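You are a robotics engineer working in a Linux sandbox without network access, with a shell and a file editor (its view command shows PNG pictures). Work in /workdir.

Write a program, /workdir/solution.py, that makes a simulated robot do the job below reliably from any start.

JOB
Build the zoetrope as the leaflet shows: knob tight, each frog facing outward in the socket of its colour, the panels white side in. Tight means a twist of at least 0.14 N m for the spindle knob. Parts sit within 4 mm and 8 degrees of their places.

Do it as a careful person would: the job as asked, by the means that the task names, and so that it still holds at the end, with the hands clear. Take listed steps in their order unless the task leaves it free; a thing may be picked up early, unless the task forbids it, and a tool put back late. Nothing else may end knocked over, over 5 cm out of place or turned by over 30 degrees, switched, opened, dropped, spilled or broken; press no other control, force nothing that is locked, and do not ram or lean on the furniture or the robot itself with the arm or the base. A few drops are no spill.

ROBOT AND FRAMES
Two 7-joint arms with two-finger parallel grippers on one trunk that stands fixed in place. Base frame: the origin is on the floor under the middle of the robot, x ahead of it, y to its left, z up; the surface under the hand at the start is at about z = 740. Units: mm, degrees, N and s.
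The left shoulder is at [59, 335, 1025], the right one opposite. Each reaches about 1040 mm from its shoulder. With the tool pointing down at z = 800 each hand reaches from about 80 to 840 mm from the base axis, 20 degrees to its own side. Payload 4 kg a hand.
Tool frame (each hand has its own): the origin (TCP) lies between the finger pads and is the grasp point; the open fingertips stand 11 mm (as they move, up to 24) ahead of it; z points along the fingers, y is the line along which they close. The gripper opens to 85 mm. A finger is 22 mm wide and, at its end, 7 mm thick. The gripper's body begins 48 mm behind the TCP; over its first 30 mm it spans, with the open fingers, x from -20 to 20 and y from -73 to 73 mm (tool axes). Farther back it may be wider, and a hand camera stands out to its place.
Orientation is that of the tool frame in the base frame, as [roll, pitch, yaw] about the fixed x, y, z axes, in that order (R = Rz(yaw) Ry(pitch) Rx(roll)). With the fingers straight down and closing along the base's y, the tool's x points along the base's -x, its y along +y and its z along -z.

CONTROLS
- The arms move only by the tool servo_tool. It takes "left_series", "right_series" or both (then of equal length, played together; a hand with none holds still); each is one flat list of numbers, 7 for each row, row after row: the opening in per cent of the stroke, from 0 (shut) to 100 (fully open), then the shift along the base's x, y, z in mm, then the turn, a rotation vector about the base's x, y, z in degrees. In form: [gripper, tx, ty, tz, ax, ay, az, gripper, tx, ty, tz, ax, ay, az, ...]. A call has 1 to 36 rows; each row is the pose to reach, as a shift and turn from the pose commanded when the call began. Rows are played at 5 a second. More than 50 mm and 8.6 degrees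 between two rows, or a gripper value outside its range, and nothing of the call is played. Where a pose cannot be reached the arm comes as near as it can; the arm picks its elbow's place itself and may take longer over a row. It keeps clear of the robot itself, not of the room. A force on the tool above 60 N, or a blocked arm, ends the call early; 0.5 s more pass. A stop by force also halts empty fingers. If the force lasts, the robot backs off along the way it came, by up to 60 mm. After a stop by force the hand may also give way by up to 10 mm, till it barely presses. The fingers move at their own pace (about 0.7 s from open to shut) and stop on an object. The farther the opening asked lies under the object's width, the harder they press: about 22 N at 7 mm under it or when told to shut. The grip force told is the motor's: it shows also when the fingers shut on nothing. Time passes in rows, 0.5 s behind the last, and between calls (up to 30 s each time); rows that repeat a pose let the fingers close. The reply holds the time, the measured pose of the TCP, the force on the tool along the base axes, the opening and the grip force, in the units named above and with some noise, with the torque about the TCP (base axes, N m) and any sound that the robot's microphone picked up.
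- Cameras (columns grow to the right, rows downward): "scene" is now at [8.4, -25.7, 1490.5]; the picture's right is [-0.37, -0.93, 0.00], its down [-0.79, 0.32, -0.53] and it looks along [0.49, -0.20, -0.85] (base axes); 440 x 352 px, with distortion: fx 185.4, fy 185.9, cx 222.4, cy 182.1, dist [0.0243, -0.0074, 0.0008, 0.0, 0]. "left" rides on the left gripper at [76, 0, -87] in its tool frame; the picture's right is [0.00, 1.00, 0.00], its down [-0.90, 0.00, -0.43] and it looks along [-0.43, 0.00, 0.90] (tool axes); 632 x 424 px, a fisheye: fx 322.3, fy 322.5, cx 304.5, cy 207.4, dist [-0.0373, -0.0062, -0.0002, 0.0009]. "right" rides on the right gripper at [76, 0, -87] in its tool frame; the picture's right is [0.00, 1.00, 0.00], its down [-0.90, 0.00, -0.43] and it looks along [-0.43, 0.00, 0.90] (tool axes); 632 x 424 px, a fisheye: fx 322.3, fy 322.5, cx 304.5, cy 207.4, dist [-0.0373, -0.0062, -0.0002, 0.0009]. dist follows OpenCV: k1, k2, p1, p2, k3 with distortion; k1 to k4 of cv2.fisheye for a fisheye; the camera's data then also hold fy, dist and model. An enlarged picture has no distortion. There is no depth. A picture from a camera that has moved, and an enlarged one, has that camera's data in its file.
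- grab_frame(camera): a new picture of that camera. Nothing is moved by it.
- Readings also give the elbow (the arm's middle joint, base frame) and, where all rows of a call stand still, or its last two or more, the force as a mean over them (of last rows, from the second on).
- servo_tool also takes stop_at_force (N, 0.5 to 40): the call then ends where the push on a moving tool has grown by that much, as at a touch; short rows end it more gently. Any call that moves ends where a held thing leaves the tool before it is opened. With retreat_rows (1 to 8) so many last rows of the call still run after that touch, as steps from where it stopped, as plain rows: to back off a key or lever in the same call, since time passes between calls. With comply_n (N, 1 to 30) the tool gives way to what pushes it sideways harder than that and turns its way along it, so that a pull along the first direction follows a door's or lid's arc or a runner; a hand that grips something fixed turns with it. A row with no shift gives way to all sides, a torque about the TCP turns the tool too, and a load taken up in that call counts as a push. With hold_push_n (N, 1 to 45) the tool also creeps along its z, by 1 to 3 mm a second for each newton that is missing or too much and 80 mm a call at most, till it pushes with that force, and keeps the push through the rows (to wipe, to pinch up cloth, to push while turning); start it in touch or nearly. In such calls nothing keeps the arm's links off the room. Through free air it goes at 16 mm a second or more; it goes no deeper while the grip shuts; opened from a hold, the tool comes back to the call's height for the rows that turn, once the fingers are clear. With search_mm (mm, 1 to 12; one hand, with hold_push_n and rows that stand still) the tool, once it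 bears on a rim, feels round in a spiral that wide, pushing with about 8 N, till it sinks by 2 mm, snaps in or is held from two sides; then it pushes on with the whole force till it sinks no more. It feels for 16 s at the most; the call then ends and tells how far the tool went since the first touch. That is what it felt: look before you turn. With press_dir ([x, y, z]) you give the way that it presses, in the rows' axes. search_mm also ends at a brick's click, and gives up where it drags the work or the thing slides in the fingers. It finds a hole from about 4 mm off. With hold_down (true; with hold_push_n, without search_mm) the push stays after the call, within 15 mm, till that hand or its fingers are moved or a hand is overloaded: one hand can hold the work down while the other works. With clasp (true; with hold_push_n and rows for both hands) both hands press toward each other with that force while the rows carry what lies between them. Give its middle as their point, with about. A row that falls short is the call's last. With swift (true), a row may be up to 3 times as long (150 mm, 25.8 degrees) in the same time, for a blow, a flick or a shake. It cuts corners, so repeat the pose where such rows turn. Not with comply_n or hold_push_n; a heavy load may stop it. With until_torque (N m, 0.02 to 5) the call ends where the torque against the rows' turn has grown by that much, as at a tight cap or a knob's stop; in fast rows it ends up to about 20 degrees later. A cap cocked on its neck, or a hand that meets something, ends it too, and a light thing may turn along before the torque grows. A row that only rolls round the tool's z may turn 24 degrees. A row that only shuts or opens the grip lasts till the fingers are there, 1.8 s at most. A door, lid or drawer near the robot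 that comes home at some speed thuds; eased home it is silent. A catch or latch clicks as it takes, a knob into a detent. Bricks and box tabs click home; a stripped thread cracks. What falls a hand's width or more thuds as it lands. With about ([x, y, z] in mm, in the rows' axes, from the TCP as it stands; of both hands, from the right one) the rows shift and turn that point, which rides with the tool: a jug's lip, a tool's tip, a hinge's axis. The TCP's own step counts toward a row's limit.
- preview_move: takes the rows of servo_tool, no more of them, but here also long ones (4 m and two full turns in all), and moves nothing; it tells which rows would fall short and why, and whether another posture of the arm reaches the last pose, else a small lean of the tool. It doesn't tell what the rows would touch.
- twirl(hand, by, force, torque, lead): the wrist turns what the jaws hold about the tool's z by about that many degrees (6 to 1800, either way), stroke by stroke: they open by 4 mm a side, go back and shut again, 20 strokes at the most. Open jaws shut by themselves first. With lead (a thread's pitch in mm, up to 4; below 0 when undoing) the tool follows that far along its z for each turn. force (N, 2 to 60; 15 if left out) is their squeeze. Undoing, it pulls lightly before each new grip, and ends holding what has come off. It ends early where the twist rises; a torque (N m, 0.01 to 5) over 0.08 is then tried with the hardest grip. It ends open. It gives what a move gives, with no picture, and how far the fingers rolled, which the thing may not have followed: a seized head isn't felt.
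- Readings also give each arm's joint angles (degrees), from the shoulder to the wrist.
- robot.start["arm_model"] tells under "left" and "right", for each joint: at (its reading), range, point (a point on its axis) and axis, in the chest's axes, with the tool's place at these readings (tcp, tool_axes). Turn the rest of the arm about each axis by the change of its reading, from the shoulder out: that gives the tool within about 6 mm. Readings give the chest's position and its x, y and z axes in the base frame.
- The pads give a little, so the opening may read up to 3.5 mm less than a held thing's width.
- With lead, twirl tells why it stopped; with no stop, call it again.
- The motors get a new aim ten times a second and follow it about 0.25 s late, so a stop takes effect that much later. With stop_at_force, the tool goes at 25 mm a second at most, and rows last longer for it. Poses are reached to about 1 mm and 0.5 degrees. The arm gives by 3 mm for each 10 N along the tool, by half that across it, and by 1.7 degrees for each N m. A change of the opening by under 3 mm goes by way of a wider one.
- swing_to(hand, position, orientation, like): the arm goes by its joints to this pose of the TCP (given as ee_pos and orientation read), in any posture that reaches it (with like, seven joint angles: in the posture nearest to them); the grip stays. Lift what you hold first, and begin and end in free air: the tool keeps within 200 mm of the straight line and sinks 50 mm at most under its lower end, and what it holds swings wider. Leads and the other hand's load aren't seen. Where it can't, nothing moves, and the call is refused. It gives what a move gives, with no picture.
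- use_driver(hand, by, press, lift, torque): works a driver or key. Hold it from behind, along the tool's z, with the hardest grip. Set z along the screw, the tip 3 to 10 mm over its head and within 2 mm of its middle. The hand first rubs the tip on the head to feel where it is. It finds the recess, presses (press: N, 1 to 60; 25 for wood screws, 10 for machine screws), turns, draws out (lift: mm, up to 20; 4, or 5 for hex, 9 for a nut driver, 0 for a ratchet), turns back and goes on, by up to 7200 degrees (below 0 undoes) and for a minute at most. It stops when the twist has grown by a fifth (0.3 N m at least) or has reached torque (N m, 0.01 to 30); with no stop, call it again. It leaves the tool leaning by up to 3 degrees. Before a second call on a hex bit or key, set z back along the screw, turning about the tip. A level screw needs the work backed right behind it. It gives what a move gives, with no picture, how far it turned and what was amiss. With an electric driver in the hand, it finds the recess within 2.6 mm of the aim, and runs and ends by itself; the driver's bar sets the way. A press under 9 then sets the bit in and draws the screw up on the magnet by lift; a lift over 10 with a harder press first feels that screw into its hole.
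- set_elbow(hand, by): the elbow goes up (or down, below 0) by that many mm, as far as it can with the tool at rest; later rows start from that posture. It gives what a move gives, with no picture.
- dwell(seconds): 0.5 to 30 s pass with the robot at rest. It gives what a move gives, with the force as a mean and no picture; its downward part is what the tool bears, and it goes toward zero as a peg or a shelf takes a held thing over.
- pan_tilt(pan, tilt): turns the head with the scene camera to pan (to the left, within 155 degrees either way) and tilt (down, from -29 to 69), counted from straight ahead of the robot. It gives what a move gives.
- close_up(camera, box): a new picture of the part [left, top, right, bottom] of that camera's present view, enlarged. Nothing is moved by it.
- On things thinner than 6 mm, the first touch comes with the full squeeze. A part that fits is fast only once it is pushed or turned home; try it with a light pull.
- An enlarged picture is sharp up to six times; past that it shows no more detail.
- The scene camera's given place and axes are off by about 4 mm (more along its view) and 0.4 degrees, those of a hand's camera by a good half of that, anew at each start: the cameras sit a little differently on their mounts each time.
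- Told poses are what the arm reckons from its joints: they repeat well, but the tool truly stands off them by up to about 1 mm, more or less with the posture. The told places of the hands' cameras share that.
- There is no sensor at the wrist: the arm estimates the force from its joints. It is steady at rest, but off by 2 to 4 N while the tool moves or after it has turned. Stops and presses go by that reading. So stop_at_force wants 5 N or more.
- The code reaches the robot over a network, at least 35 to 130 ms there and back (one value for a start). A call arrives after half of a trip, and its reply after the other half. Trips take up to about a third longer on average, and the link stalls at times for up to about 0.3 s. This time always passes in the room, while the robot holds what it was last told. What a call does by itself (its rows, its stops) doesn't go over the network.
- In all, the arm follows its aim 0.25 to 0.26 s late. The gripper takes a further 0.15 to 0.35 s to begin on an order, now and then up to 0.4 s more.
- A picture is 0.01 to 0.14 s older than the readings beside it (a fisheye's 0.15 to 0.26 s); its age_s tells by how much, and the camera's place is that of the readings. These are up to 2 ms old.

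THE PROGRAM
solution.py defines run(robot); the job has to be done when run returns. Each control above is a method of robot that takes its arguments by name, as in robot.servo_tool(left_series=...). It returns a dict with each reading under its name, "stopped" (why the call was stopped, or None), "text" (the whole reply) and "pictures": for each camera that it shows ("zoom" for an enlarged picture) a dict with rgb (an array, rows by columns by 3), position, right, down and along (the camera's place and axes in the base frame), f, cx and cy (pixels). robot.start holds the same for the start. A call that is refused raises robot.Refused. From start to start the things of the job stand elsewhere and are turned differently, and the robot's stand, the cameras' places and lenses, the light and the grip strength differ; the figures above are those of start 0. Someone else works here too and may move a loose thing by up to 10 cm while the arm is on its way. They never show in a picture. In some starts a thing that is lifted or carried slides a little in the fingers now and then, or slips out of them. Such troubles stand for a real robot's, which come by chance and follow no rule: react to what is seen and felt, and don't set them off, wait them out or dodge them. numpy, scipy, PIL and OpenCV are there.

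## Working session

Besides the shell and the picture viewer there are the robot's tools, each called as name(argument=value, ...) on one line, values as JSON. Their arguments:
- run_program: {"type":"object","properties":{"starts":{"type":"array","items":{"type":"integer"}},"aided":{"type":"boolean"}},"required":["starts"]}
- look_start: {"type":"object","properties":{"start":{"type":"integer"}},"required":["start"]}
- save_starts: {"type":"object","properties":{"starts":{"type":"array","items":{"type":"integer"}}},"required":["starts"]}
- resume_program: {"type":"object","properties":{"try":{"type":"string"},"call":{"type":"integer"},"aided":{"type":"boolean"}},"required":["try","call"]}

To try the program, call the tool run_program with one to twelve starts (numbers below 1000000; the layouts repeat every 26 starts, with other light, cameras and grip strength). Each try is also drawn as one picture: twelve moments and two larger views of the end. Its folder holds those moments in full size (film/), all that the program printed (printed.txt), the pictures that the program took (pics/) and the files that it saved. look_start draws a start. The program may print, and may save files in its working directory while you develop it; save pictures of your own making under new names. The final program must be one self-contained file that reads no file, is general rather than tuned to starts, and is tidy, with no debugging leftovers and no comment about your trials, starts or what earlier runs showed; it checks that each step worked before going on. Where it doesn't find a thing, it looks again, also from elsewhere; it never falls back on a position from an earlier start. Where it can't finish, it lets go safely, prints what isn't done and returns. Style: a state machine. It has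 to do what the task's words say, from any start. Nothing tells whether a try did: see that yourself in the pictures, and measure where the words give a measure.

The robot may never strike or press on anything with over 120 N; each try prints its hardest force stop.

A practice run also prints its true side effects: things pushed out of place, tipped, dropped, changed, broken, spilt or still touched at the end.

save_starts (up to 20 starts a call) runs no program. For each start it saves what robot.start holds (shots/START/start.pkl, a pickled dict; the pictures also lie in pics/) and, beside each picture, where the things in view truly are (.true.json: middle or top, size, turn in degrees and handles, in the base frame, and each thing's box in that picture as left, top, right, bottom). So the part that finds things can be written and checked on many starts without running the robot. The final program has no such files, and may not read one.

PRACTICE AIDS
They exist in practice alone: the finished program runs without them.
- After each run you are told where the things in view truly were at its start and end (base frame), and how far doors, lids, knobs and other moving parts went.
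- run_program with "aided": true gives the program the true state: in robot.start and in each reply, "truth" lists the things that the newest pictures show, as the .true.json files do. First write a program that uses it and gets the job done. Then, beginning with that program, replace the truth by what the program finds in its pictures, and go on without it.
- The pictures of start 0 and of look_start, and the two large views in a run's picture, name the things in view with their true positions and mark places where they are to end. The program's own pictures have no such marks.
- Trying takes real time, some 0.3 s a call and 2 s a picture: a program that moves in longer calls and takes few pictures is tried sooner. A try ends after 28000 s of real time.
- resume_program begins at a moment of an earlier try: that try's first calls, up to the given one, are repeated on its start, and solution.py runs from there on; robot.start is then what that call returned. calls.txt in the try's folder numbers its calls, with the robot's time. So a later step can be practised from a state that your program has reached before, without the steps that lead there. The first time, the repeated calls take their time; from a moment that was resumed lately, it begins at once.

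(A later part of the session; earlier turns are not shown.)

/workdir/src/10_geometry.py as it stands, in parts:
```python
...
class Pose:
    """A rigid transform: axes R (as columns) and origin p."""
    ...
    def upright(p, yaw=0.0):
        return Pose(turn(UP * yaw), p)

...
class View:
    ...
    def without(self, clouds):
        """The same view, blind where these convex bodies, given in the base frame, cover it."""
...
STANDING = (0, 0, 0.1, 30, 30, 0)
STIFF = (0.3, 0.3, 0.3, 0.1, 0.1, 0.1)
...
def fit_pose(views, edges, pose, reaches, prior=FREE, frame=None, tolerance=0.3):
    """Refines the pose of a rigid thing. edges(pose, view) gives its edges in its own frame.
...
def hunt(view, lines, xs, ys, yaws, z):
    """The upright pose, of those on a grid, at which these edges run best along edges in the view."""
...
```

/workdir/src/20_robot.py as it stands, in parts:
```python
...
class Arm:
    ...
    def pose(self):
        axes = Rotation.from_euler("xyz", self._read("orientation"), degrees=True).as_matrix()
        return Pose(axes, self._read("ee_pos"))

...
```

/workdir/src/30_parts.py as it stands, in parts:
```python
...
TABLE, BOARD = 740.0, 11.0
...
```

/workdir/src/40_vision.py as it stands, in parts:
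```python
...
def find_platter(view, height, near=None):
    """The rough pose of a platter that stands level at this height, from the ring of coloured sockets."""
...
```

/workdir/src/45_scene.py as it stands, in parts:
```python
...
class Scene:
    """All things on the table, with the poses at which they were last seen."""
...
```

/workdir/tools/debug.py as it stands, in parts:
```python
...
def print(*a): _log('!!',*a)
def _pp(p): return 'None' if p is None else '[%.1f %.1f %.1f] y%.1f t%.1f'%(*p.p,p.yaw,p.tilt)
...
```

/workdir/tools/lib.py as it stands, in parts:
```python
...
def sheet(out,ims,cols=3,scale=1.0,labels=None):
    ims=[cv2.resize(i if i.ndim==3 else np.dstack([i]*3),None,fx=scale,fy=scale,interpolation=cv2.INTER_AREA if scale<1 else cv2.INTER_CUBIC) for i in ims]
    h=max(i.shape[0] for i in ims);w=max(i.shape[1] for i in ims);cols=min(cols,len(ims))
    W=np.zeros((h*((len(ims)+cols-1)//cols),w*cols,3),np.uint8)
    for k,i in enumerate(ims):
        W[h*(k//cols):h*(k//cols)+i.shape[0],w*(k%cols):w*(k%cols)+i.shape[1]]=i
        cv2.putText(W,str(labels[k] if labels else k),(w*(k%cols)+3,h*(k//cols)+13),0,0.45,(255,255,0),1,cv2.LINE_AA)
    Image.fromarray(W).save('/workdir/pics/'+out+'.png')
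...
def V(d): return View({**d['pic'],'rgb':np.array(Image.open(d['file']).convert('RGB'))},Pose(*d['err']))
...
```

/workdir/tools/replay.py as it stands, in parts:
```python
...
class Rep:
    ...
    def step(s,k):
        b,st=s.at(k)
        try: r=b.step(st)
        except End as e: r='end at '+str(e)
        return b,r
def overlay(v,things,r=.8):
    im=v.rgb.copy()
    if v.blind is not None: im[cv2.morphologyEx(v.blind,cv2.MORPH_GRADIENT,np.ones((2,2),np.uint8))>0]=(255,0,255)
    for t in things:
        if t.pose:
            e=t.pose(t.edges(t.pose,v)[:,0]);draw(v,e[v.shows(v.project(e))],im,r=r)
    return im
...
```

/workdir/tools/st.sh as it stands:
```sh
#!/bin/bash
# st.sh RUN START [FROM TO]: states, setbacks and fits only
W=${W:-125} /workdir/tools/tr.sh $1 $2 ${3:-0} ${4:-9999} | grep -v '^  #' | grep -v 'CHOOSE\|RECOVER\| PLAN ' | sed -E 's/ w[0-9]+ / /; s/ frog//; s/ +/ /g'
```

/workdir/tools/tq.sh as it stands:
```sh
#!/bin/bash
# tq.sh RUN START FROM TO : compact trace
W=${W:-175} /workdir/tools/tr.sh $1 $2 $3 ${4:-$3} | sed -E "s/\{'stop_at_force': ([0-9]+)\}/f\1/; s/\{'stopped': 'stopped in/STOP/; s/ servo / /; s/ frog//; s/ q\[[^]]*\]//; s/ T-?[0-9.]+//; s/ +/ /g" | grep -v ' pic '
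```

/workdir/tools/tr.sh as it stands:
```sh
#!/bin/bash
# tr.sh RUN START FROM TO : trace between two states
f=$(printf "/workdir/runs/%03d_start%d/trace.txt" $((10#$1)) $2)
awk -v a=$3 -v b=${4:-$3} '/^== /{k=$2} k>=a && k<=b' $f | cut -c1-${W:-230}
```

View /workdir/pics/a.png

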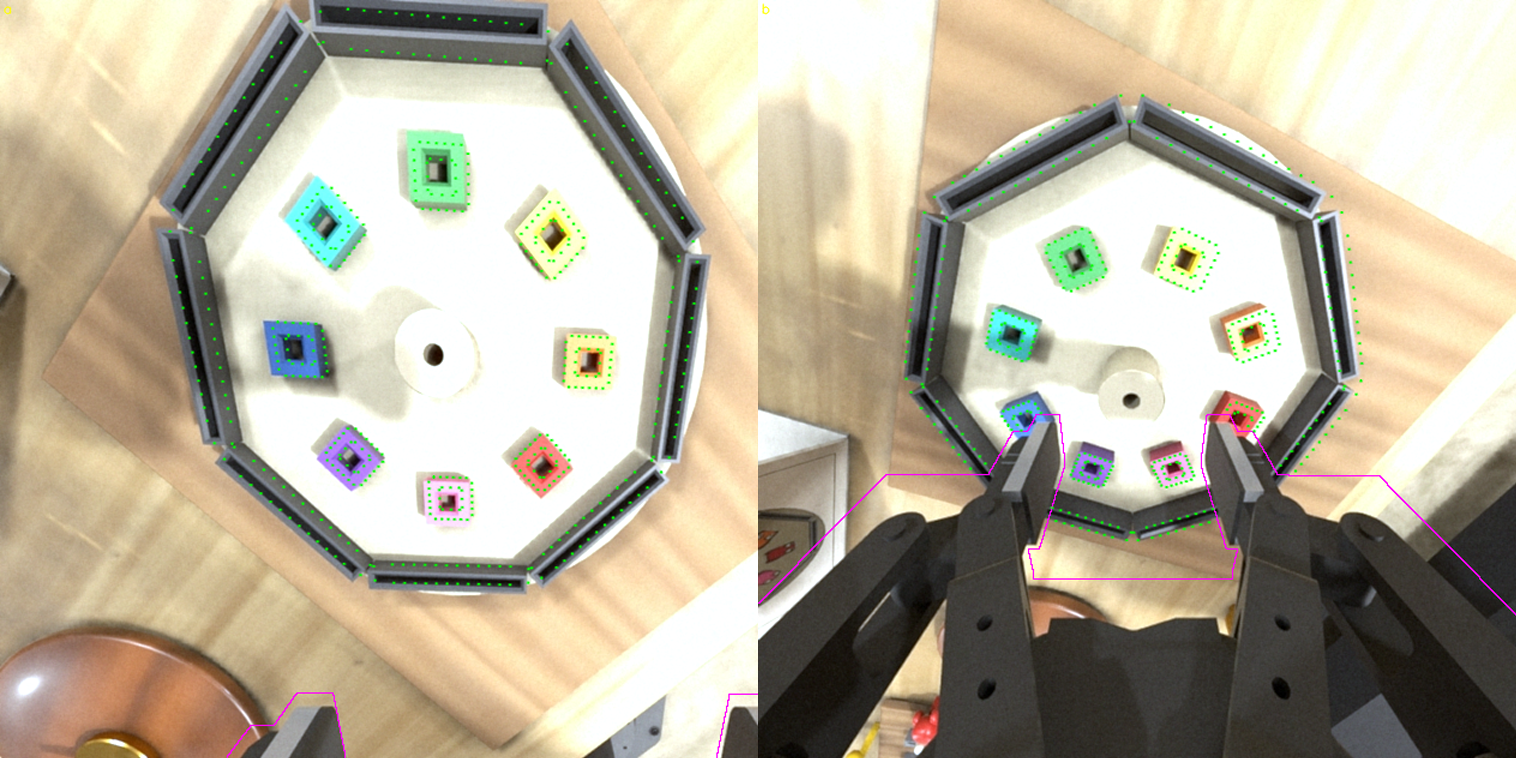

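```bash
cd /workdir/tools; python3 - <<'P'
from replay import *
from replay import _pp
import lib,io
lib._LOG=io.StringIO()
for s in (1,4,5,10,16,18,20,23,24,12):
  R=Rep(22,s);ks=[k for k,x in enumerate(R.snaps) if x[0]=='LOCATE' and x[2]['part']=='platter']
  for k in ks[:2]:
    b,r=R.step(k);V=R.views[-2:];p=b.scene.platter;o=[]
    for h in (0,11,22):
        st=find_platter(V[0],TABLE+h).pose
        f0=fit_pose(V,p.edges,st,(5,3,1.5,.8))
        a=fit_pose(V,lambda *_:p.lines[:8*len(p.SOCKET_LINES)],st,(3,2,1),STIFF).pose
        f=fit_pose(V,p.edges,a,(1.5,1,.8));f2=fit_pose(V,p.edges,st,(2.5,1.5,1,.8))
        o.append('%.2f %.2f %.2f z%.0f'%(f0.merit,f.merit,f2.merit,f.pose.p[2]))
    print(s,k,' | '.join(o))
P
```

```text
1 3 0.39 0.51 0.39 z745 | 0.40 0.42 0.36 z750 | 0.32 0.32 0.31 z758
1 6 0.39 0.46 0.38 z744 | 0.37 0.41 0.37 z749 | 0.32 0.31 0.26 z759
4 8 0.40 0.38 0.40 z743 | 0.90 0.90 0.90 z752 | 0.65 0.41 0.34 z759
5 8 0.44 0.41 0.35 z743 | 0.84 0.84 0.84 z751 | 0.41 0.37 0.31 z757
10 21 0.39 0.49 0.36 z745 | 0.87 0.87 0.87 z752 | 0.43 0.46 0.33 z758
16 3 0.41 0.45 0.35 z746 | 0.84 0.84 0.85 z751 | 0.50 0.46 0.29 z755
18 8 0.40 0.40 0.40 z743 | 0.84 0.83 0.84 z751 | 0.44 0.34 0.33 z761
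20 3 0.44 0.47 0.39 z746 | 0.87 0.88 0.88 z751 | 0.33 0.33 0.33 z762
23 13 0.42 0.42 0.41 z740 | 0.86 0.84 0.86 z752 | 0.46 0.36 0.32 z762
24 13 0.42 0.57 0.42 z746 | 0.85 0.84 0.85 z751 | 0.46 0.32 0.33 z761
12 3 0.40 0.39 0.42 z741 | 0.87 0.87 0.87 z751 | 0.39 0.38 0.31 z761
```

```bash
cd /workdir/tools; sed -n '392,408p' ../src/10_geometry.py; python3 - <<'P'
from replay import *
from replay import _pp
import lib,io,time
lib._LOG=io.StringIO()
for s in (1,4):
  R=Rep(22,s);ks=[k for k,x in enumerate(R.snaps) if x[0]=='LOCATE' and x[2]['part']=='platter']
  for k in ks[:4]:
    b,r=R.step(k);V=R.views[-2:];p=b.scene.platter;o=[]
    for h in (0,11,22):
        st=find_platter(V[0],TABLE+h).pose;x,y,z=st.p;near=np.arange(-9,10,1.5);t=time.time()
        hu=hunt(V[1],p.lines[::2],x+near,y+near,st.yaw+np.arange(-6,7,1.),z)
        f=fit_pose(V,p.edges,st,(5,3,1.5),STANDING);f2=fit_pose(V,p.edges,hu,(3,1.5,.8))
        o.append('%.2f %.2f %s %.1fs'%(f.merit,f2.merit,_pp(f2.pose),time.time()-t))
    print(s,k,' | '.join(o))
  if s==1: print(fit_pose(V,p.edges,Pose.upright((581,-414,751),178),(3,1.5,.8)).merit)
P
```

```text
def hunt(view, lines, xs, ys, yaws, z):
    """The upright pose, of those on a grid, at which these edges run best along edges in the view."""
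    logs = cv2.GaussianBlur(np.log(view.smooth + 30), (0, 0), 1.0)
    slopes = cv2.Sobel(logs, -1, 1, 0) + 1j * cv2.Sobel(logs, -1, 0, 1)
    field = -(slopes ** 2).sum(2) / ((abs(slopes) ** 2).sum(2) + 0.08)
    field = cv2.GaussianBlur(np.dstack([field.real, field.imag]).astype(np.float32), (0, 0), 2.0)
    places = block(xs, ys, [z])
    best = []
    for yaw in yaws:
        edges = placed(Pose.upright((0, 0, 0), yaw), lines)
        at = view.project(places[:, None] + edges[:, 0])
        along = unit(view.project(places[:, None] + edges.sum(1)) - at) @ [1, 1j]
        merit = (view.sample(at, field) @ [1, -1j] * along ** 2 * view.shows(at)).real.mean(1)
        best.append((merit.max(), yaw, places[merit.argmax()]))
    _, yaw, place = max(best)
    return Pose.upright(place, yaw)

1 3 0.41 0.40 [578.0 -412.5 740.6] y177.2 t2.6 0.2s | 0.35 0.83 [579.8 -412.9 750.3] y177.8 t0.1 0.2s | 0.29 0.36 [576.9 -411.8 761.5] y176.4 t1.0 0.3s
1 6 0.33 0.41 [580.3 -413.0 738.8] y178.1 t2.2 0.2s | 0.30 0.80 [579.8 -412.7 749.8] y177.7 t0.1 0.2s | 0.27 0.33 [577.6 -411.2 761.5] y176.0 t1.4 0.2s
1 9 0.33 0.39 [579.8 -412.3 739.7] y177.8 t2.0 0.2s | 0.41 0.80 [579.4 -412.7 749.9] y177.8 t0.1 0.2s | 0.27 0.33 [576.7 -411.6 761.1] y177.0 t1.5 0.2s
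1 12 0.34 0.39 [580.4 -412.4 740.0] y177.8 t1.4 0.2s | 0.35 0.80 [579.7 -412.9 749.9] y177.8 t0.1 0.2s | 0.29 0.31 [577.1 -411.5 761.0] y177.2 t1.1 0.2s
0.6303270564915758
4 8 0.42 0.46 [592.8 -385.6 737.2] y-2.9 t0.6 0.2s | 0.89 0.90 [592.8 -386.0 752.1] y-2.8 t0.1 0.2s | 0.52 0.28 [589.8 -385.0 762.2] y-2.8 t0.5 0.2s
```

```bash
cd /workdir/tools; for s in 24 1 5 20 18 12; do echo "### $s"; W=130 ./st.sh 22 $s | grep -B3 -A2 '^!! \(release\|pick\|insert\)' | grep -v 'yellow\|^--\|platter \[' | head -42; done
```

```text
### 24
== 20 LOCATE knob left t223.0 [273.0 -192.9 740.0] y-0.0 t0.0 m0.76 
== 22 PICK knob left t234.0 [273.6 -193.9 739.6] y0.0 t0.0 m0.83 c30.0 stNone spin0.0
 refit m0.79 d[-1.2 0.8 -0. ] r[ 0. -0. 0.] tip [-1.2 0.8 -0. ]
!! pick: the fingers shut to 0 mm, which is not the knob
== 25 LOCATE knob left t256.7 [274.0 -192.4 739.6] y-0.0 t0.0 m0.83 
!! locate: the knob is not where it was
 refit m0.92 d[ 0. -0. 0.] r[-0.1 0.4 0.1] tip [0.2 0. 0. ]
 refit m0.90 d[0. 0.1 0.3] r[-0.1 -0. 0.1] tip [-0. 0.1 0.3]
 refit m0.89 d[ 0. -0.1 -0.3] r[-0.1 0.8 0. ] tip [ 0.5 -0.1 -0.2]
!! insert: the orange ended 7 mm above its seat
== 69 CARRY orange left t848.5 [533.8 -191.5 784.7] y74.8 t0.6 m0.94 
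 refit m0.88 d[0. 0.1 0.3] r[-0. 0.2 0. ] tip [0.1 0.1 0.3]
 refit m0.89 d[-0. 0.2 0.1] r[0.1 1.4 0.1] tip [0.8 0.2 0.1]
 refit m0.89 d[ 0. -0.1 0.4] r[-0.1 0.8 0. ] tip [ 0.5 -0. 0.4]
!! insert: the orange ended 6 mm above its seat
== 72 CARRY orange left t913.1 [534.0 -191.4 783.0] y73.9 t0.7 m0.94 
== 74 RELEASE orange left t930.3 [533.0 -192.4 782.5] y74.3 t0.7 m0.94 
 refit m0.00 d[0. 0. 0.] r[0. 0. 0.] tip [0. 0. 0.]
!! release: the orange is not seen in its seat
== 77 LOCATE orange right t938.0 [533.0 -192.4 782.5] y74.3 t0.7 m0.94 
 refit m0.77 d[-0. -0.1 -2.5] r[ 0. 4.6 -0. ] tip [ 7.4 -0.1 -2.8]
 refit m0.75 d[0. 0.1 0.2] r[-0. -0.1 0.2] tip [-0.1 0.2 0.2]
 refit m0.76 d[-0. -0.1 0.7] r[ 0.1 -1.6 -0.2] tip [-2.6 -0.2 0.7]
!! insert: the panel 7 ended 13 mm above its seat
== 173 CARRY panel 7 right t1747.6 [486.2 -361.0 792.4] y75.5 t1.3 m0.83 
 refit m0.76 d[ 0. -0. 0.4] r[-0.1 0. -0. ] tip [0. 0.1 0.4]
 refit m0.70 d[-0.1 -0. -1. ] r[-0. 1.5 0. ] tip [ 2.3 0. -1. ]
 refit m0.61 d[0.1 0.1 2.9] r[-0.1 -4.8 0.2] tip [-7.6 0.3 2.6]
!! insert: the panel 7 ended 13 mm above its seat
== 176 CARRY panel 7 right t1800.0 [482.5 -360.1 792.3] y75.3 t4.5 m0.83 
### 1
== 120 RELEASE panel 4 left t1118.9 [498.6 -170.9 778.1] y46.0 t0.0 m0.95 
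 refit m0.68 d[-0.1 0.6 -5.4] r[-0.4 0.5 -0.3] tip [ 0.7 1.2 -5.4]
!! release: the panel 4 is not seen in its seat
== 123 LOCATE panel 4 right t1126.4 [498.6 -172.1 783.3] y46.1 t0.6 m0.95 
 refit m0.92 d[ 0.2 0.2 -0.9] r[-0. -0.2 0.3] tip [-0. 0.3 -0.9]
== 136 INSERT panel 6 left t1225.9 [572.5 -222.0 809.1] y90.2 t0.0 m0.90 c0.0 st1 spin0.0
!! insert: the panel 6 found nothing to bear on
== 138 CARRY panel 6 left t1236.8 [572.5 -222.0 809.1] y90.2 t0.0 m0.90 
== 149 RELEASE panel 7 left t1323.9 [474.3 -137.2 777.8] y23.2 t0.3 m0.86 
 refit m0.65 d[-0.3 0.5 -5.5] r[-0.4 -0.2 -0.2] tip [-0.6 1.1 -5.5]
!! release: the panel 7 is not seen in its seat
== 152 LOCATE panel 7 left t1331.8 [474.6 -138.4 783.9] y23.8 t0.4 m0.86 
### 5
 refit m0.84 d[ 0.1 -0.3 0.1] r[-0. 0.2 0. ] tip [ 0.2 -0.2 0.1]
 refit m0.85 d[0.1 0.3 0.2] r[-0.1 0.3 0.1] tip [0.2 0.4 0.2]
 refit m0.84 d[ 0.1 -0. -0. ] r[ 0.1 0.1 -0.1] tip [ 0.1 -0.1 -0. ]
!! insert: the pink ended 9 mm above its seat
== 34 CARRY pink left t669.2 [495.8 -299.0 788.3] y-99.7 t0.2 m0.94 
== 142 RELEASE panel 7 right t1496.7 [553.3 -327.8 781.9] y117.4 t0.0 m0.87 
 refit m0.57 d[ 0.5 0.4 -5.3] r[-0.3 0.4 -0.1] tip [ 1.1 0.9 -5.3]
!! release: the panel 7 is not seen in its seat
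== 145 LOCATE panel 7 right t1505.0 [553.3 -329.1 784.0] y116.8 t0.5 m0.87 
 refit m0.93 d[ 3.2 -0.6 -1.2] r[-0.6 0. -0.5] tip [ 3.3 -1.2 -1.4]
== 156 PICK panel 1 right t1561.3 [445.9 27.2 771.2] y-1.9 t99.7 m0.93 c40.6 stNone spin0.0
 refit m0.98 d[-0.4 -0.5 0.1] r[-0. -0. -0.1] tip [-0.4 -0.6 0.1]
!! pick: the fingers shut to 2 mm, which is not the panel 1
== 159 LOCATE panel 1 right t1581.6 [445.4 27.7 771.0] y-2.0 t99.6 m0.93 
 refit m0.43 d[ 0.8 -4.7 2.2] r[ -8. -10.2 -3.6] tip [-2.3 -7. 15.8]
### 20
 refit m0.93 d[0. 0.2 0.1] r[ 0.1 0.5 -0.1] tip [0.4 0.1 0.1]
 refit m0.94 d[-0. 0. 0.3] r[-0. -0.1 -0. ] tip [-0.1 0. 0.3]
 refit m0.94 d[ 0. -0.1 -0.2] r[-0. 0.1 -0. ] tip [ 0.1 -0.1 -0.2]
 refit m0.91 d[0. 0.2 0.2] r[ 0.1 0.1 -0. ] tip [0.1 0.1 0.2]
 refit m0.95 d[0. 0.1 0.4] r[ 0.1 0.6 -0. ] tip [0.5 0. 0.3]
 refit m0.94 d[0. 0.1 0.4] r[ 0.1 0.4 -0.1] tip [0.3 0. 0.4]
 refit m0.92 d[0. 0.1 0.9] r[-0. 0.4 0.1] tip [0.4 0.1 0.9]
 refit m0.93 d[0. 0.2 0.2] r[0. 0.4 0. ] tip [0.3 0.1 0.2]
 refit m0.92 d[ 0. -0.1 1.1] r[-0. -0. -0.] tip [ 0. -0.1 1.1]
 refit m0.79 d[-0. -0.2 3.7] r[-0.1 1.3 0.3] tip [ 1. -0.1 3.7]
== 119 RELEASE panel 5 left t1284.3 [385.6 -208.3 777.5] y66.2 t0.1 m0.94 
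 refit m0.71 d[ 0. 0.7 -7. ] r[ 0. -0.4 0.3] tip [-0.7 0.7 -7. ]
!! release: the panel 5 is not seen in its seat
== 122 LOCATE panel 6 left t1291.9 [441.1 300.0 751.0] y1.0 t0.0 m0.00 
 refit m0.89 d[-0. -0.3 -0.8] r[-0.3 0.1 -0.1] tip [-0.2 -0.8 -0.8]
### 18
 refit m0.92 d[-0.1 -0.2 0.2] r[-0.2 -0.2 0.1] tip [-0.3 0. 0.2]
== 69 INSERT teal left t827.5 [564.6 -112.4 803.3] y4.1 t0.4 m0.92 c0.0 st4 spin0.0
!! insert: the teal found nothing to bear on
== 71 CARRY teal left t837.5 [564.6 -112.4 803.3] y4.1 t0.4 m0.92 
 refit m0.90 d[-0.1 -0.2 0.1] r[ 0. 0. -0.3] tip [-0.1 -0.2 0.1]
== 124 INSERT panel 6 left t1219.4 [626.4 -111.7 806.9] y-176.4 t0.0 m0.92 c0.3 st4 spin0.0
!! insert: the panel 6 found nothing to bear on
== 126 CARRY panel 6 left t1230.3 [626.4 -111.7 806.9] y-176.4 t0.0 m0.92 
### 12
 refit m0.88 d[ 0.1 0.1 -1.1] r[ 0.1 0.1 -0. ] tip [ 0.2 -0. -1.1]
 refit m0.87 d[-0. -0.1 1. ] r[-0.1 -0.7 0. ] tip [-0.6 -0.1 1. ]
 refit m0.90 d[ 0.3 -0.1 -1.8] r[ 0.2 4. -0.1] tip [ 3.7 -0.2 -2. ]
 refit m0.99 d[0.1 0.4 0.3] r[-0.1 1.1 0.1] tip [1.3 0.5 0.3]
== 69 INSERT teal left t813.9 [616.1 -26.4 804.3] y62.7 t0.8 m0.91 c0.0 st4 spin0.0
!! insert: the teal found nothing to bear on
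== 71 CARRY teal left t823.6 [616.1 -26.4 804.3] y62.7 t0.8 m0.91 
```

```bash
cd /workdir/tools; W=170 ./tq.sh 22 18 69 69; W=170 ./tq.sh 22 18 124 124;  W=170 ./tq.sh 22 12 69 69; W=170 ./tq.sh 22 24 170 171 | head -32; W=170 ./tq.sh 22 5 30 32 | head -32; python3 replay.py 22 1 120 149 | tail -1
```

```text
== 69 INSERT teal left t827.5 w996 [564.6 -112.4 803.3] y4.1 t0.4 m0.92 c0.0 st4 spin0.0
 #402 t828.5 l [565.3,-113.2,868.5] [-179.2,-0.2,-86.5] F[0.4,1.0,0.1] w32.8 f7 
 #403 t829.3 l [564.4,-112.4,867.2] [-179.4,-0.6,-86.1] F[-1.0,-1.2,2.4] w32.8 f7 
 #404 t834.1 l [565.0,-113.3,854.1] [-179.2,-0.2,-86.1] F[-2.9,1.8,4.6] w32.8 f7 
!! insert: the teal found nothing to bear on
== 124 INSERT panel 6 left t1219.4 w1543 [626.4 -111.7 806.9] y-176.4 t0.0 m0.92 c0.3 st4 spin0.0
 #660 t1220.2 l [606.1,-109.7,901.1] [-180.0,11.7,92.9] F[-0.1,-0.6,-0.6] w4.0 f7 
 #661 t1221.2 l [606.1,-109.7,898.2] [-179.9,11.7,93.4] F[0.7,-0.1,-0.4] w4.0 f7 
 #662 t1226.9 l [606.7,-110.2,879.1] [180.0,11.8,93.3] F[-0.4,1.1,5.9] w4.0 f7 
!! insert: the panel 6 found nothing to bear on
== 69 INSERT teal left t813.9 w1011 [616.1 -26.4 804.3] y62.7 t0.8 m0.91 c0.0 st4 spin0.0
 #415 t814.9 l [616.2,-25.3,870.9] [-179.4,1.1,-117.2] F[0.6,-0.2,-0.5] w27.6 f7 
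 #416 t815.8 l [615.2,-25.1,866.9] [-179.9,1.0,-117.2] F[-0.3,0.6,-0.1] w27.6 f7 
 #417 t820.4 l [616.8,-25.7,854.9] [-179.0,0.5,-117.3] F[-1.8,-1.3,6.3] w27.6 f7 
!! insert: the teal found nothing to bear on
== 170 CARRY panel 7 right t1690.6 w2086 [549.6 161.4 751.1] y-0.1 t0.3 m0.83 
 #902 t1696.9 r [485.2,-378.2,953.4] [180.0,11.7,-14.6] F[-0.1,-0.5,-0.1] w4.0 
 platter [515.2 -257.1 773.3] y-14.1 t0.0 d [ 0.4 -1.5 0.8] 0.5
 refit m0.74 d[-0.2 0.1 -0.8] r[0. 0.1 0. ] tip [-0.1 0.1 -0.8]
 #905 t1700.2 r [486.6,-379.2,911.7] [180.0,11.8,-14.1] F[-1.4,-1.6,1.4] w4.0 
 platter [515.1 -258.2 773.5] y-14.6 t0.0 d [-0.1 -1.1 0.2] -0.5
 refit m0.54 d[-0. 0. 0.2] r[0. 0.2 0.1] tip [0.3 0. 0.2]
 #908 t1702.9 r [491.2,-361.7,903.9] [-180.0,11.9,-14.6] F[-1.6,-1.4,-0.2] w4.0 
== 171 INSERT panel 7 right t1702.9 w2101 [484.5 -378.8 808.9] y75.8 t0.2 m0.83 c0.0 st6 spin0.0
 #909 t1703.8 r [490.8,-361.3,902.0] [179.9,11.9,-14.6] F[0.8,0.3,0.6] w4.0 f7 
 #910 t1704.8 r [490.6,-361.4,899.4] [179.9,12.4,-14.1] F[0.3,-0.6,-0.7] w4.0 f7 
 #911 t1707.4 r [491.5,-361.1,896.2] [179.9,12.2,-14.5] F[-1.2,0.2,1.3] w4.0 f7 STOP row 10 (ri
 #912 t1709.3 r [491.2,-361.1,896.3] [179.9,12.2,-14.6] F[0.2,1.0,1.7] w4.0 f7 STOP row 7 (righ
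 refit m0.67 d[ 0. -0.1 0.6] r[-0. -0.1 -0.1] tip [-0.2 -0. 0.6]
 #914 t1711.2 r [491.3,-360.8,902.8] [179.9,12.2,-14.6] F[-0.1,0.4,-1.0] w4.0 f20 
 #915 t1711.9 r [492.0,-361.1,902.9] [179.9,11.8,-14.6] F[0.0,0.1,-0.1] w4.0 f7 
 #916 t1712.8 r [491.4,-362.1,899.2] [-179.6,11.8,-14.5] F[0.0,0.5,0.0] w4.0 f7 
 #917 t1715.4 r [491.7,-362.0,896.0] [-179.7,11.9,-14.5] F[-0.3,-0.4,2.2] w4.0 f7 STOP row 10 
 #918 t1717.4 r [491.9,-362.1,895.9] [-179.7,11.9,-14.5] F[-0.4,-0.7,1.4] w4.0 f7 STOP row 7 (r
 refit m0.72 d[-0.1 0. 1.8] r[-0.1 -4.5 0. ] tip [-7.3 0.2 1.5]
 #920 t1719.6 r [491.3,-362.1,904.8] [-179.7,11.8,-14.5] F[0.2,-0.5,-2.3] w4.0 f20 
 #921 t1720.6 r [489.0,-360.3,904.4] [180.0,7.6,-14.5] F[0.4,-0.1,0.5] w4.0 f7 
 #922 t1721.5 r [489.5,-361.2,902.5] [180.0,7.6,-14.6] F[-0.2,-0.4,1.4] w4.0 f7 
 #923 t1724.1 r [489.1,-360.9,898.8] [179.9,7.5,-14.5] F[-0.1,1.0,1.4] w4.0 f7 STOP row 10 (ri
 #924 t1726.0 r [488.9,-361.2,898.7] [-179.9,7.5,-14.4] F[0.3,-0.5,1.4] w4.0 f7 STOP row 7 (ri
 refit m0.77 d[-0. -0.1 -2.5] r[ 0. 4.6 -0. ] tip [ 7.4 -0.1 -2.8]
 #926 t1727.8 r [489.7,-361.2,902.4] [-179.9,7.4,-14.5] F[0.4,0.0,-1.4] w4.0 f20 
 #927 t1728.7 r [490.3,-358.8,902.2] [-179.8,12.1,-14.9] F[0.6,0.1,0.8] w4.0 f7 
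 #928 t1729.7 r [492.0,-359.3,899.3] [-179.8,11.7,-14.5] F[-2.3,0.6,-0.5] w4.0 f7 
 #929 t1732.3 r [492.5,-359.3,895.8] [-179.8,11.6,-14.5] F[-0.5,0.9,1.8] w4.0 f7 STOP row 10 (
 #930 t1734.5 r [492.3,-359.1,895.4] [-179.9,11.5,-14.5] F[0.2,-1.2,1.8] w4.0 f7 STOP row 8 (ri
 refit m0.75 d[0. 0.1 0.2] r[-0. -0.1 0.2] tip [-0.1 0.2 0.2]
== 30 PICK pink left t575.0 w663 [509.2 242.3 740.0] y-46.1 t0.0 m0.94 c8.5 st7 spin0.0
 #227 t585.6 l [487.6,264.5,829.7] [-179.9,29.6,133.8] F[-0.3,1.1,-0.4] w37.1 
 #228 t587.4 l [487.5,264.5,829.6] [-179.9,29.6,133.8] F[-0.1,1.4,-0.5] w43.2 
 refit m0.99 d[-1.9 0.8 -0. ] r[0.1 0.1 0.3] tip [-1.9 0.7 -0. ]
 #230 t589.5 l [495.0,258.9,816.8] [179.8,30.0,133.7] F[-1.5,0.5,-1.0] w43.2 
 #231 t591.7 l [505.7,247.3,789.9] [-179.7,30.3,133.9] F[0.7,-1.2,0.3] w43.2 f8 
 #232 t593.0 l [506.2,246.4,786.5] [-179.9,29.6,133.8] F[-0.4,2.3,0.5] w43.2 f8 
 #233 t595.0 l [506.3,246.5,786.5] [-179.9,29.6,133.8] F[-0.3,2.2,0.2] w27.7 
 #234 t596.6 l [506.1,246.1,806.2] [-179.9,29.6,133.8] F[0.8,-0.2,-0.6] w27.7 f20 
== 31 CARRY pink left t596.6 w681 [511.0 241.4 740.0] y-46.4 t0.1 m0.94 
 #236 t602.5 l [494.8,-290.7,896.0] [179.8,29.9,79.9] F[-0.2,-1.3,0.1] w27.4 
 platter [505.3 -233.2 773.0] y-54.6 t0.0 d [-0. -0.5 0.6] 0.3
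 refit m0.87 d[-0.5 -0.4 -0.9] r[-0.4 -6.3 0.3] tip [-4.3 -0.1 -1.1]
 #239 t607.5 l [496.0,-292.2,850.6] [-179.5,23.0,80.8] F[0.5,-0.9,0.6] w27.4 
 platter [505.6 -233.2 772.9] y-54.6 t0.0 d [ 0.3 0. -0.1] 0.0
 refit m0.86 d[ 0.1 -0.2 0.7] r[-0.6 1.4 0.4] tip [1. 0.2 0.6]
 #242 t612.0 l [496.7,-291.8,843.3] [-178.8,25.1,81.6] F[1.0,-1.0,0.6] w27.4 
== 32 INSERT pink left t612.0 w712 [494.9 -297.0 803.6] y-100.1 t1.9 m0.94 c0.0 st7 spin0.0
 #243 t613.1 l [495.8,-292.6,840.6] [-178.9,24.6,81.5] F[-0.8,-0.2,-0.1] w27.4 f7 
 #244 t614.1 l [496.4,-291.6,836.9] [-178.9,24.6,81.6] F[0.0,-0.1,-0.4] w27.4 f7 
 #245 t616.7 l [496.6,-291.7,835.8] [-179.0,24.7,81.5] F[-0.1,0.4,1.3] w27.4 f7 STOP row 10
 #246 t619.2 l [496.7,-292.0,835.6] [-179.0,24.7,81.5] F[1.8,-0.5,2.2] w27.4 f7 STOP row 9 
 refit m0.85 d[ 0. -0.3 0.3] r[-0.1 1. 0.1] tip [ 0.6 -0.2 0.3]
 #248 t623.3 l [496.1,-291.2,841.6] [-179.0,24.7,81.5] F[0.3,1.0,-2.4] w27.4 f20 
 #249 t624.3 l [497.0,-291.1,840.6] [-179.0,26.0,81.5] F[-1.0,-0.5,1.4] w27.4 f7 
 #250 t625.3 l [496.3,-290.8,837.9] [-179.0,26.0,81.5] F[-0.4,0.1,0.9] w27.4 f7 
 #251 t628.0 l [497.7,-291.0,835.4] [-179.0,26.0,81.5] F[-0.4,0.6,1.5] w27.4 f7 STOP row 10
 #252 t630.7 l [497.2,-291.2,835.5] [-178.8,25.8,82.0] F[0.8,-0.3,0.9] w27.4 f7 STOP row 10 
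 refit m0.84 d[ 0. 0.2 -0.3] r[-0.2 0.6 0.1] tip [ 0.4 0.3 -0.3]
 #254 t634.3 l [496.9,-290.7,841.1] [-178.8,25.8,82.0] F[0.3,-0.9,-1.0] w27.4 f20 
 #255 t635.3 l [496.8,-292.5,840.3] [-178.7,26.3,81.5] F[-1.5,0.5,0.2] w27.4 f7 
 #256 t636.4 l [495.2,-293.4,837.3] [-178.7,26.3,82.0] F[1.1,-1.1,1.3] w27.4 f7 
149 RELEASE -> State.RECOVER [474.6 -138.4 783.9] y23.8 t0.4
```

View /workdir/pics/a.png

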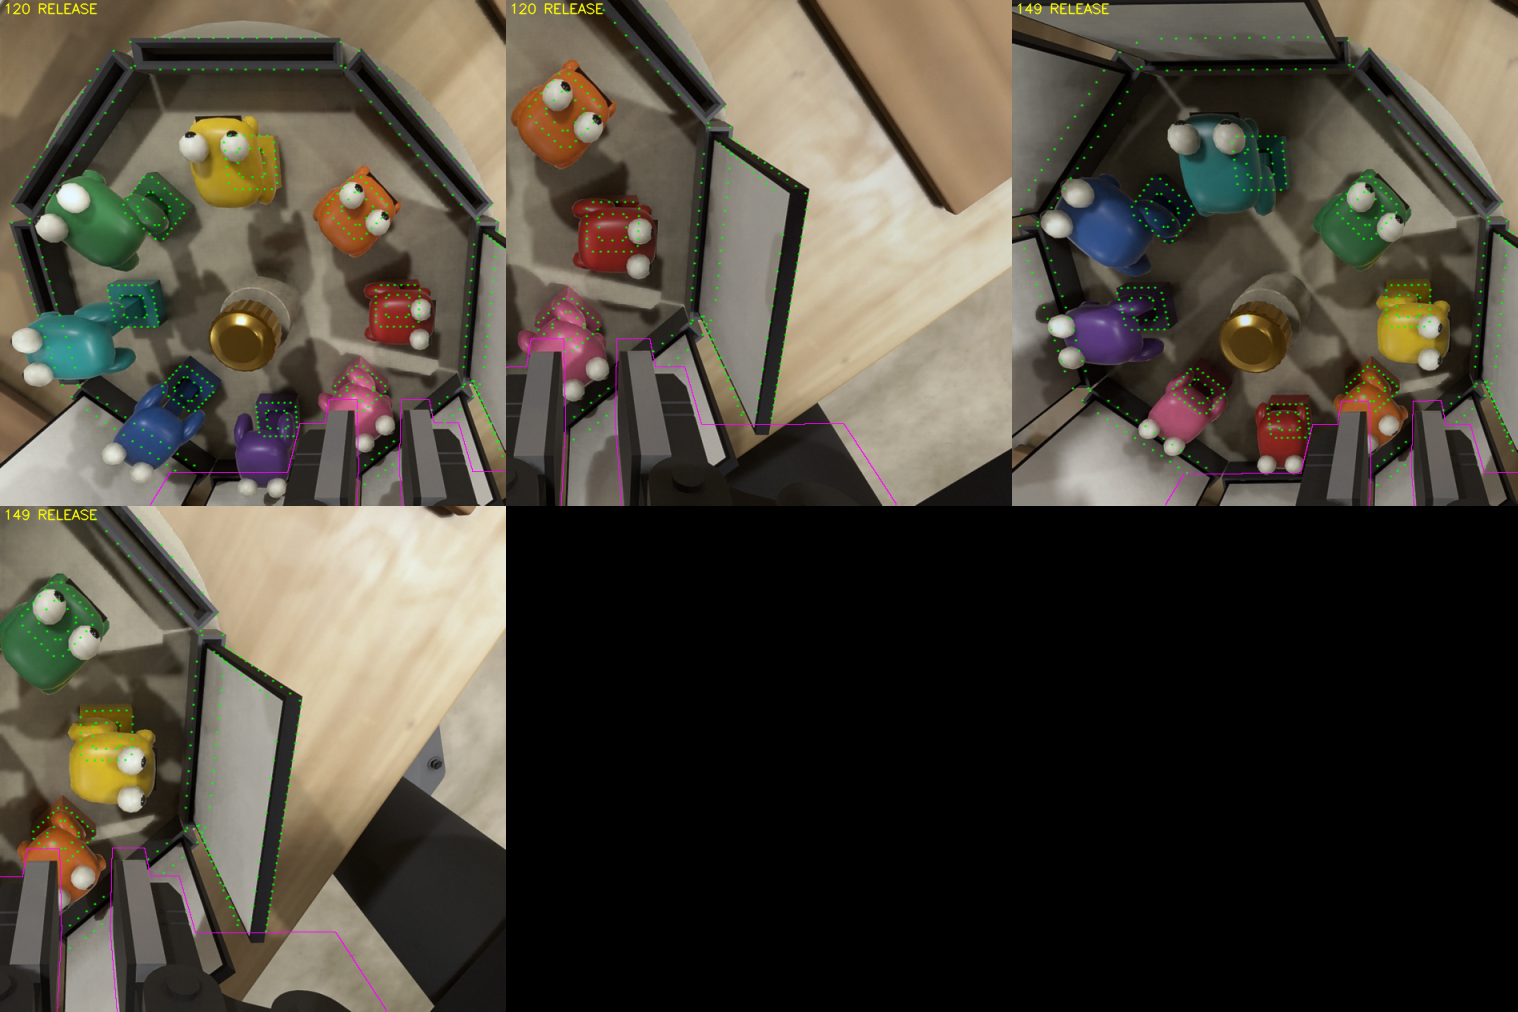

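```bash
cd /workdir/tools; cat > h3.py <<'P'
"""collects the platter measurements of a run"""
from replay import *
from replay import _pp
import lib,io
lib._LOG=io.StringIO()
def cases(key,ks=None):
    R=Rep(*key);out=[];real=Scene.measure_platter
    def mp(self,views,screens):
        built=[part.pose(cloud) for part in self.parts[1:] if part.fitted for cloud in part.clouds];before=self.platter.pose
        real(self,views,screens);t=[t for t in R.rec[R.n][2].get('truth',[]) if 'platter' in t['name']]
        out.append(dict(key=key,k=k,name=name,views=views,screens=screens,built=built,before=before,after=self.platter.pose,truth=t and t[0],scene=self,n=sum(p.fitted for p in self.parts)))
    Scene.measure_platter=mp
    for k,(name,n,sn) in enumerate(R.snaps[:-1]):
        if (k in ks if ks else name=='CARRY' and 'panel' in sn['part']): R.step(k)
    Scene.measure_platter=real
    return out
if __name__=='__main__':
    C=cases((22,24),[170]);ims=[]
    for c in C:
        p=c['scene'].platter;p.pose=c['after'];ims.append(overlay(c['views'][0].without(c['screens']+c['built']),[p],.6));print(_pp(c['before']),_pp(c['after']),c['truth'])
    sheet('a',ims,2,1.2,['a','b'])
P
python3 h3.py; grep -h 'platter \[' ../runs/022_start24/trace.txt | awk '{print $2,$3,$4}' | tail -42 | paste -sd' '
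```

```text
[514.8 -255.6 772.6] y-14.6 t0.0 [515.2 -257.1 773.3] y-14.1 t0.0 {'name': 'zoetrope platter', 'centre': [514.0, -255.0, 792.0], 'size': [238.0, 238.0, 40.0], 'yaw': 75.0, 'tilt': 0, 'foot_top_z': [772.0, 812.0]}
[515.2 -257.1 773.3] y-14.1 t0.0 [515.1 -258.2 773.5] y-14.6 t0.0 {'name': 'zoetrope platter', 'centre': [514.0, -255.0, 792.0], 'size': [238.0, 238.0, 40.0], 'yaw': 75.0, 'tilt': 0, 'foot_top_z': [772.0, 812.0]}
[513.7 -254.5 771.9] [513.8 -254.7 771.9] [513.7 -254.6 771.6] [515.4 -255.5 772.8] [514.7 -255.3 772.6] [515.5 -255.1 772.5] [513.7 -254.4 772.7] [514.1 -254.4 772.3] [513.9 -254.1 772.2] [513.4 -255.6 772.5] [513.0 -255.1 771.9] [515.0 -255.1 771.8] [514.4 -255.3 771.5] [515.0 -255.3 771.6] [514.4 -253.9 772.7] [514.9 -254.1 772.4] [513.7 -253.6 772.6] [513.3 -254.0 772.5] [513.1 -253.9 772.3] [513.5 -253.8 772.5] [513.1 -254.5 772.9] [513.0 -254.8 772.7] [513.3 -255.3 772.6] [513.6 -255.5 772.6] [513.6 -255.4 772.5] [513.5 -255.1 772.8] [513.9 -256.0 772.5] [514.3 -255.5 772.1] [514.4 -255.6 772.4] [515.3 -256.0 772.7] [514.7 -255.4 772.8] [514.8 -255.6 772.6] [515.2 -257.1 773.3] [515.1 -258.2 773.5] [515.1 -257.5 773.4] [515.6 -257.9 773.6] [513.1 -254.2 772.8] [513.0 -254.0 772.6] [513.0 -254.1 772.4] [512.9 -255.1 772.1] [513.1 -255.3 772.3] [513.2 -255.1 772.7]
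```

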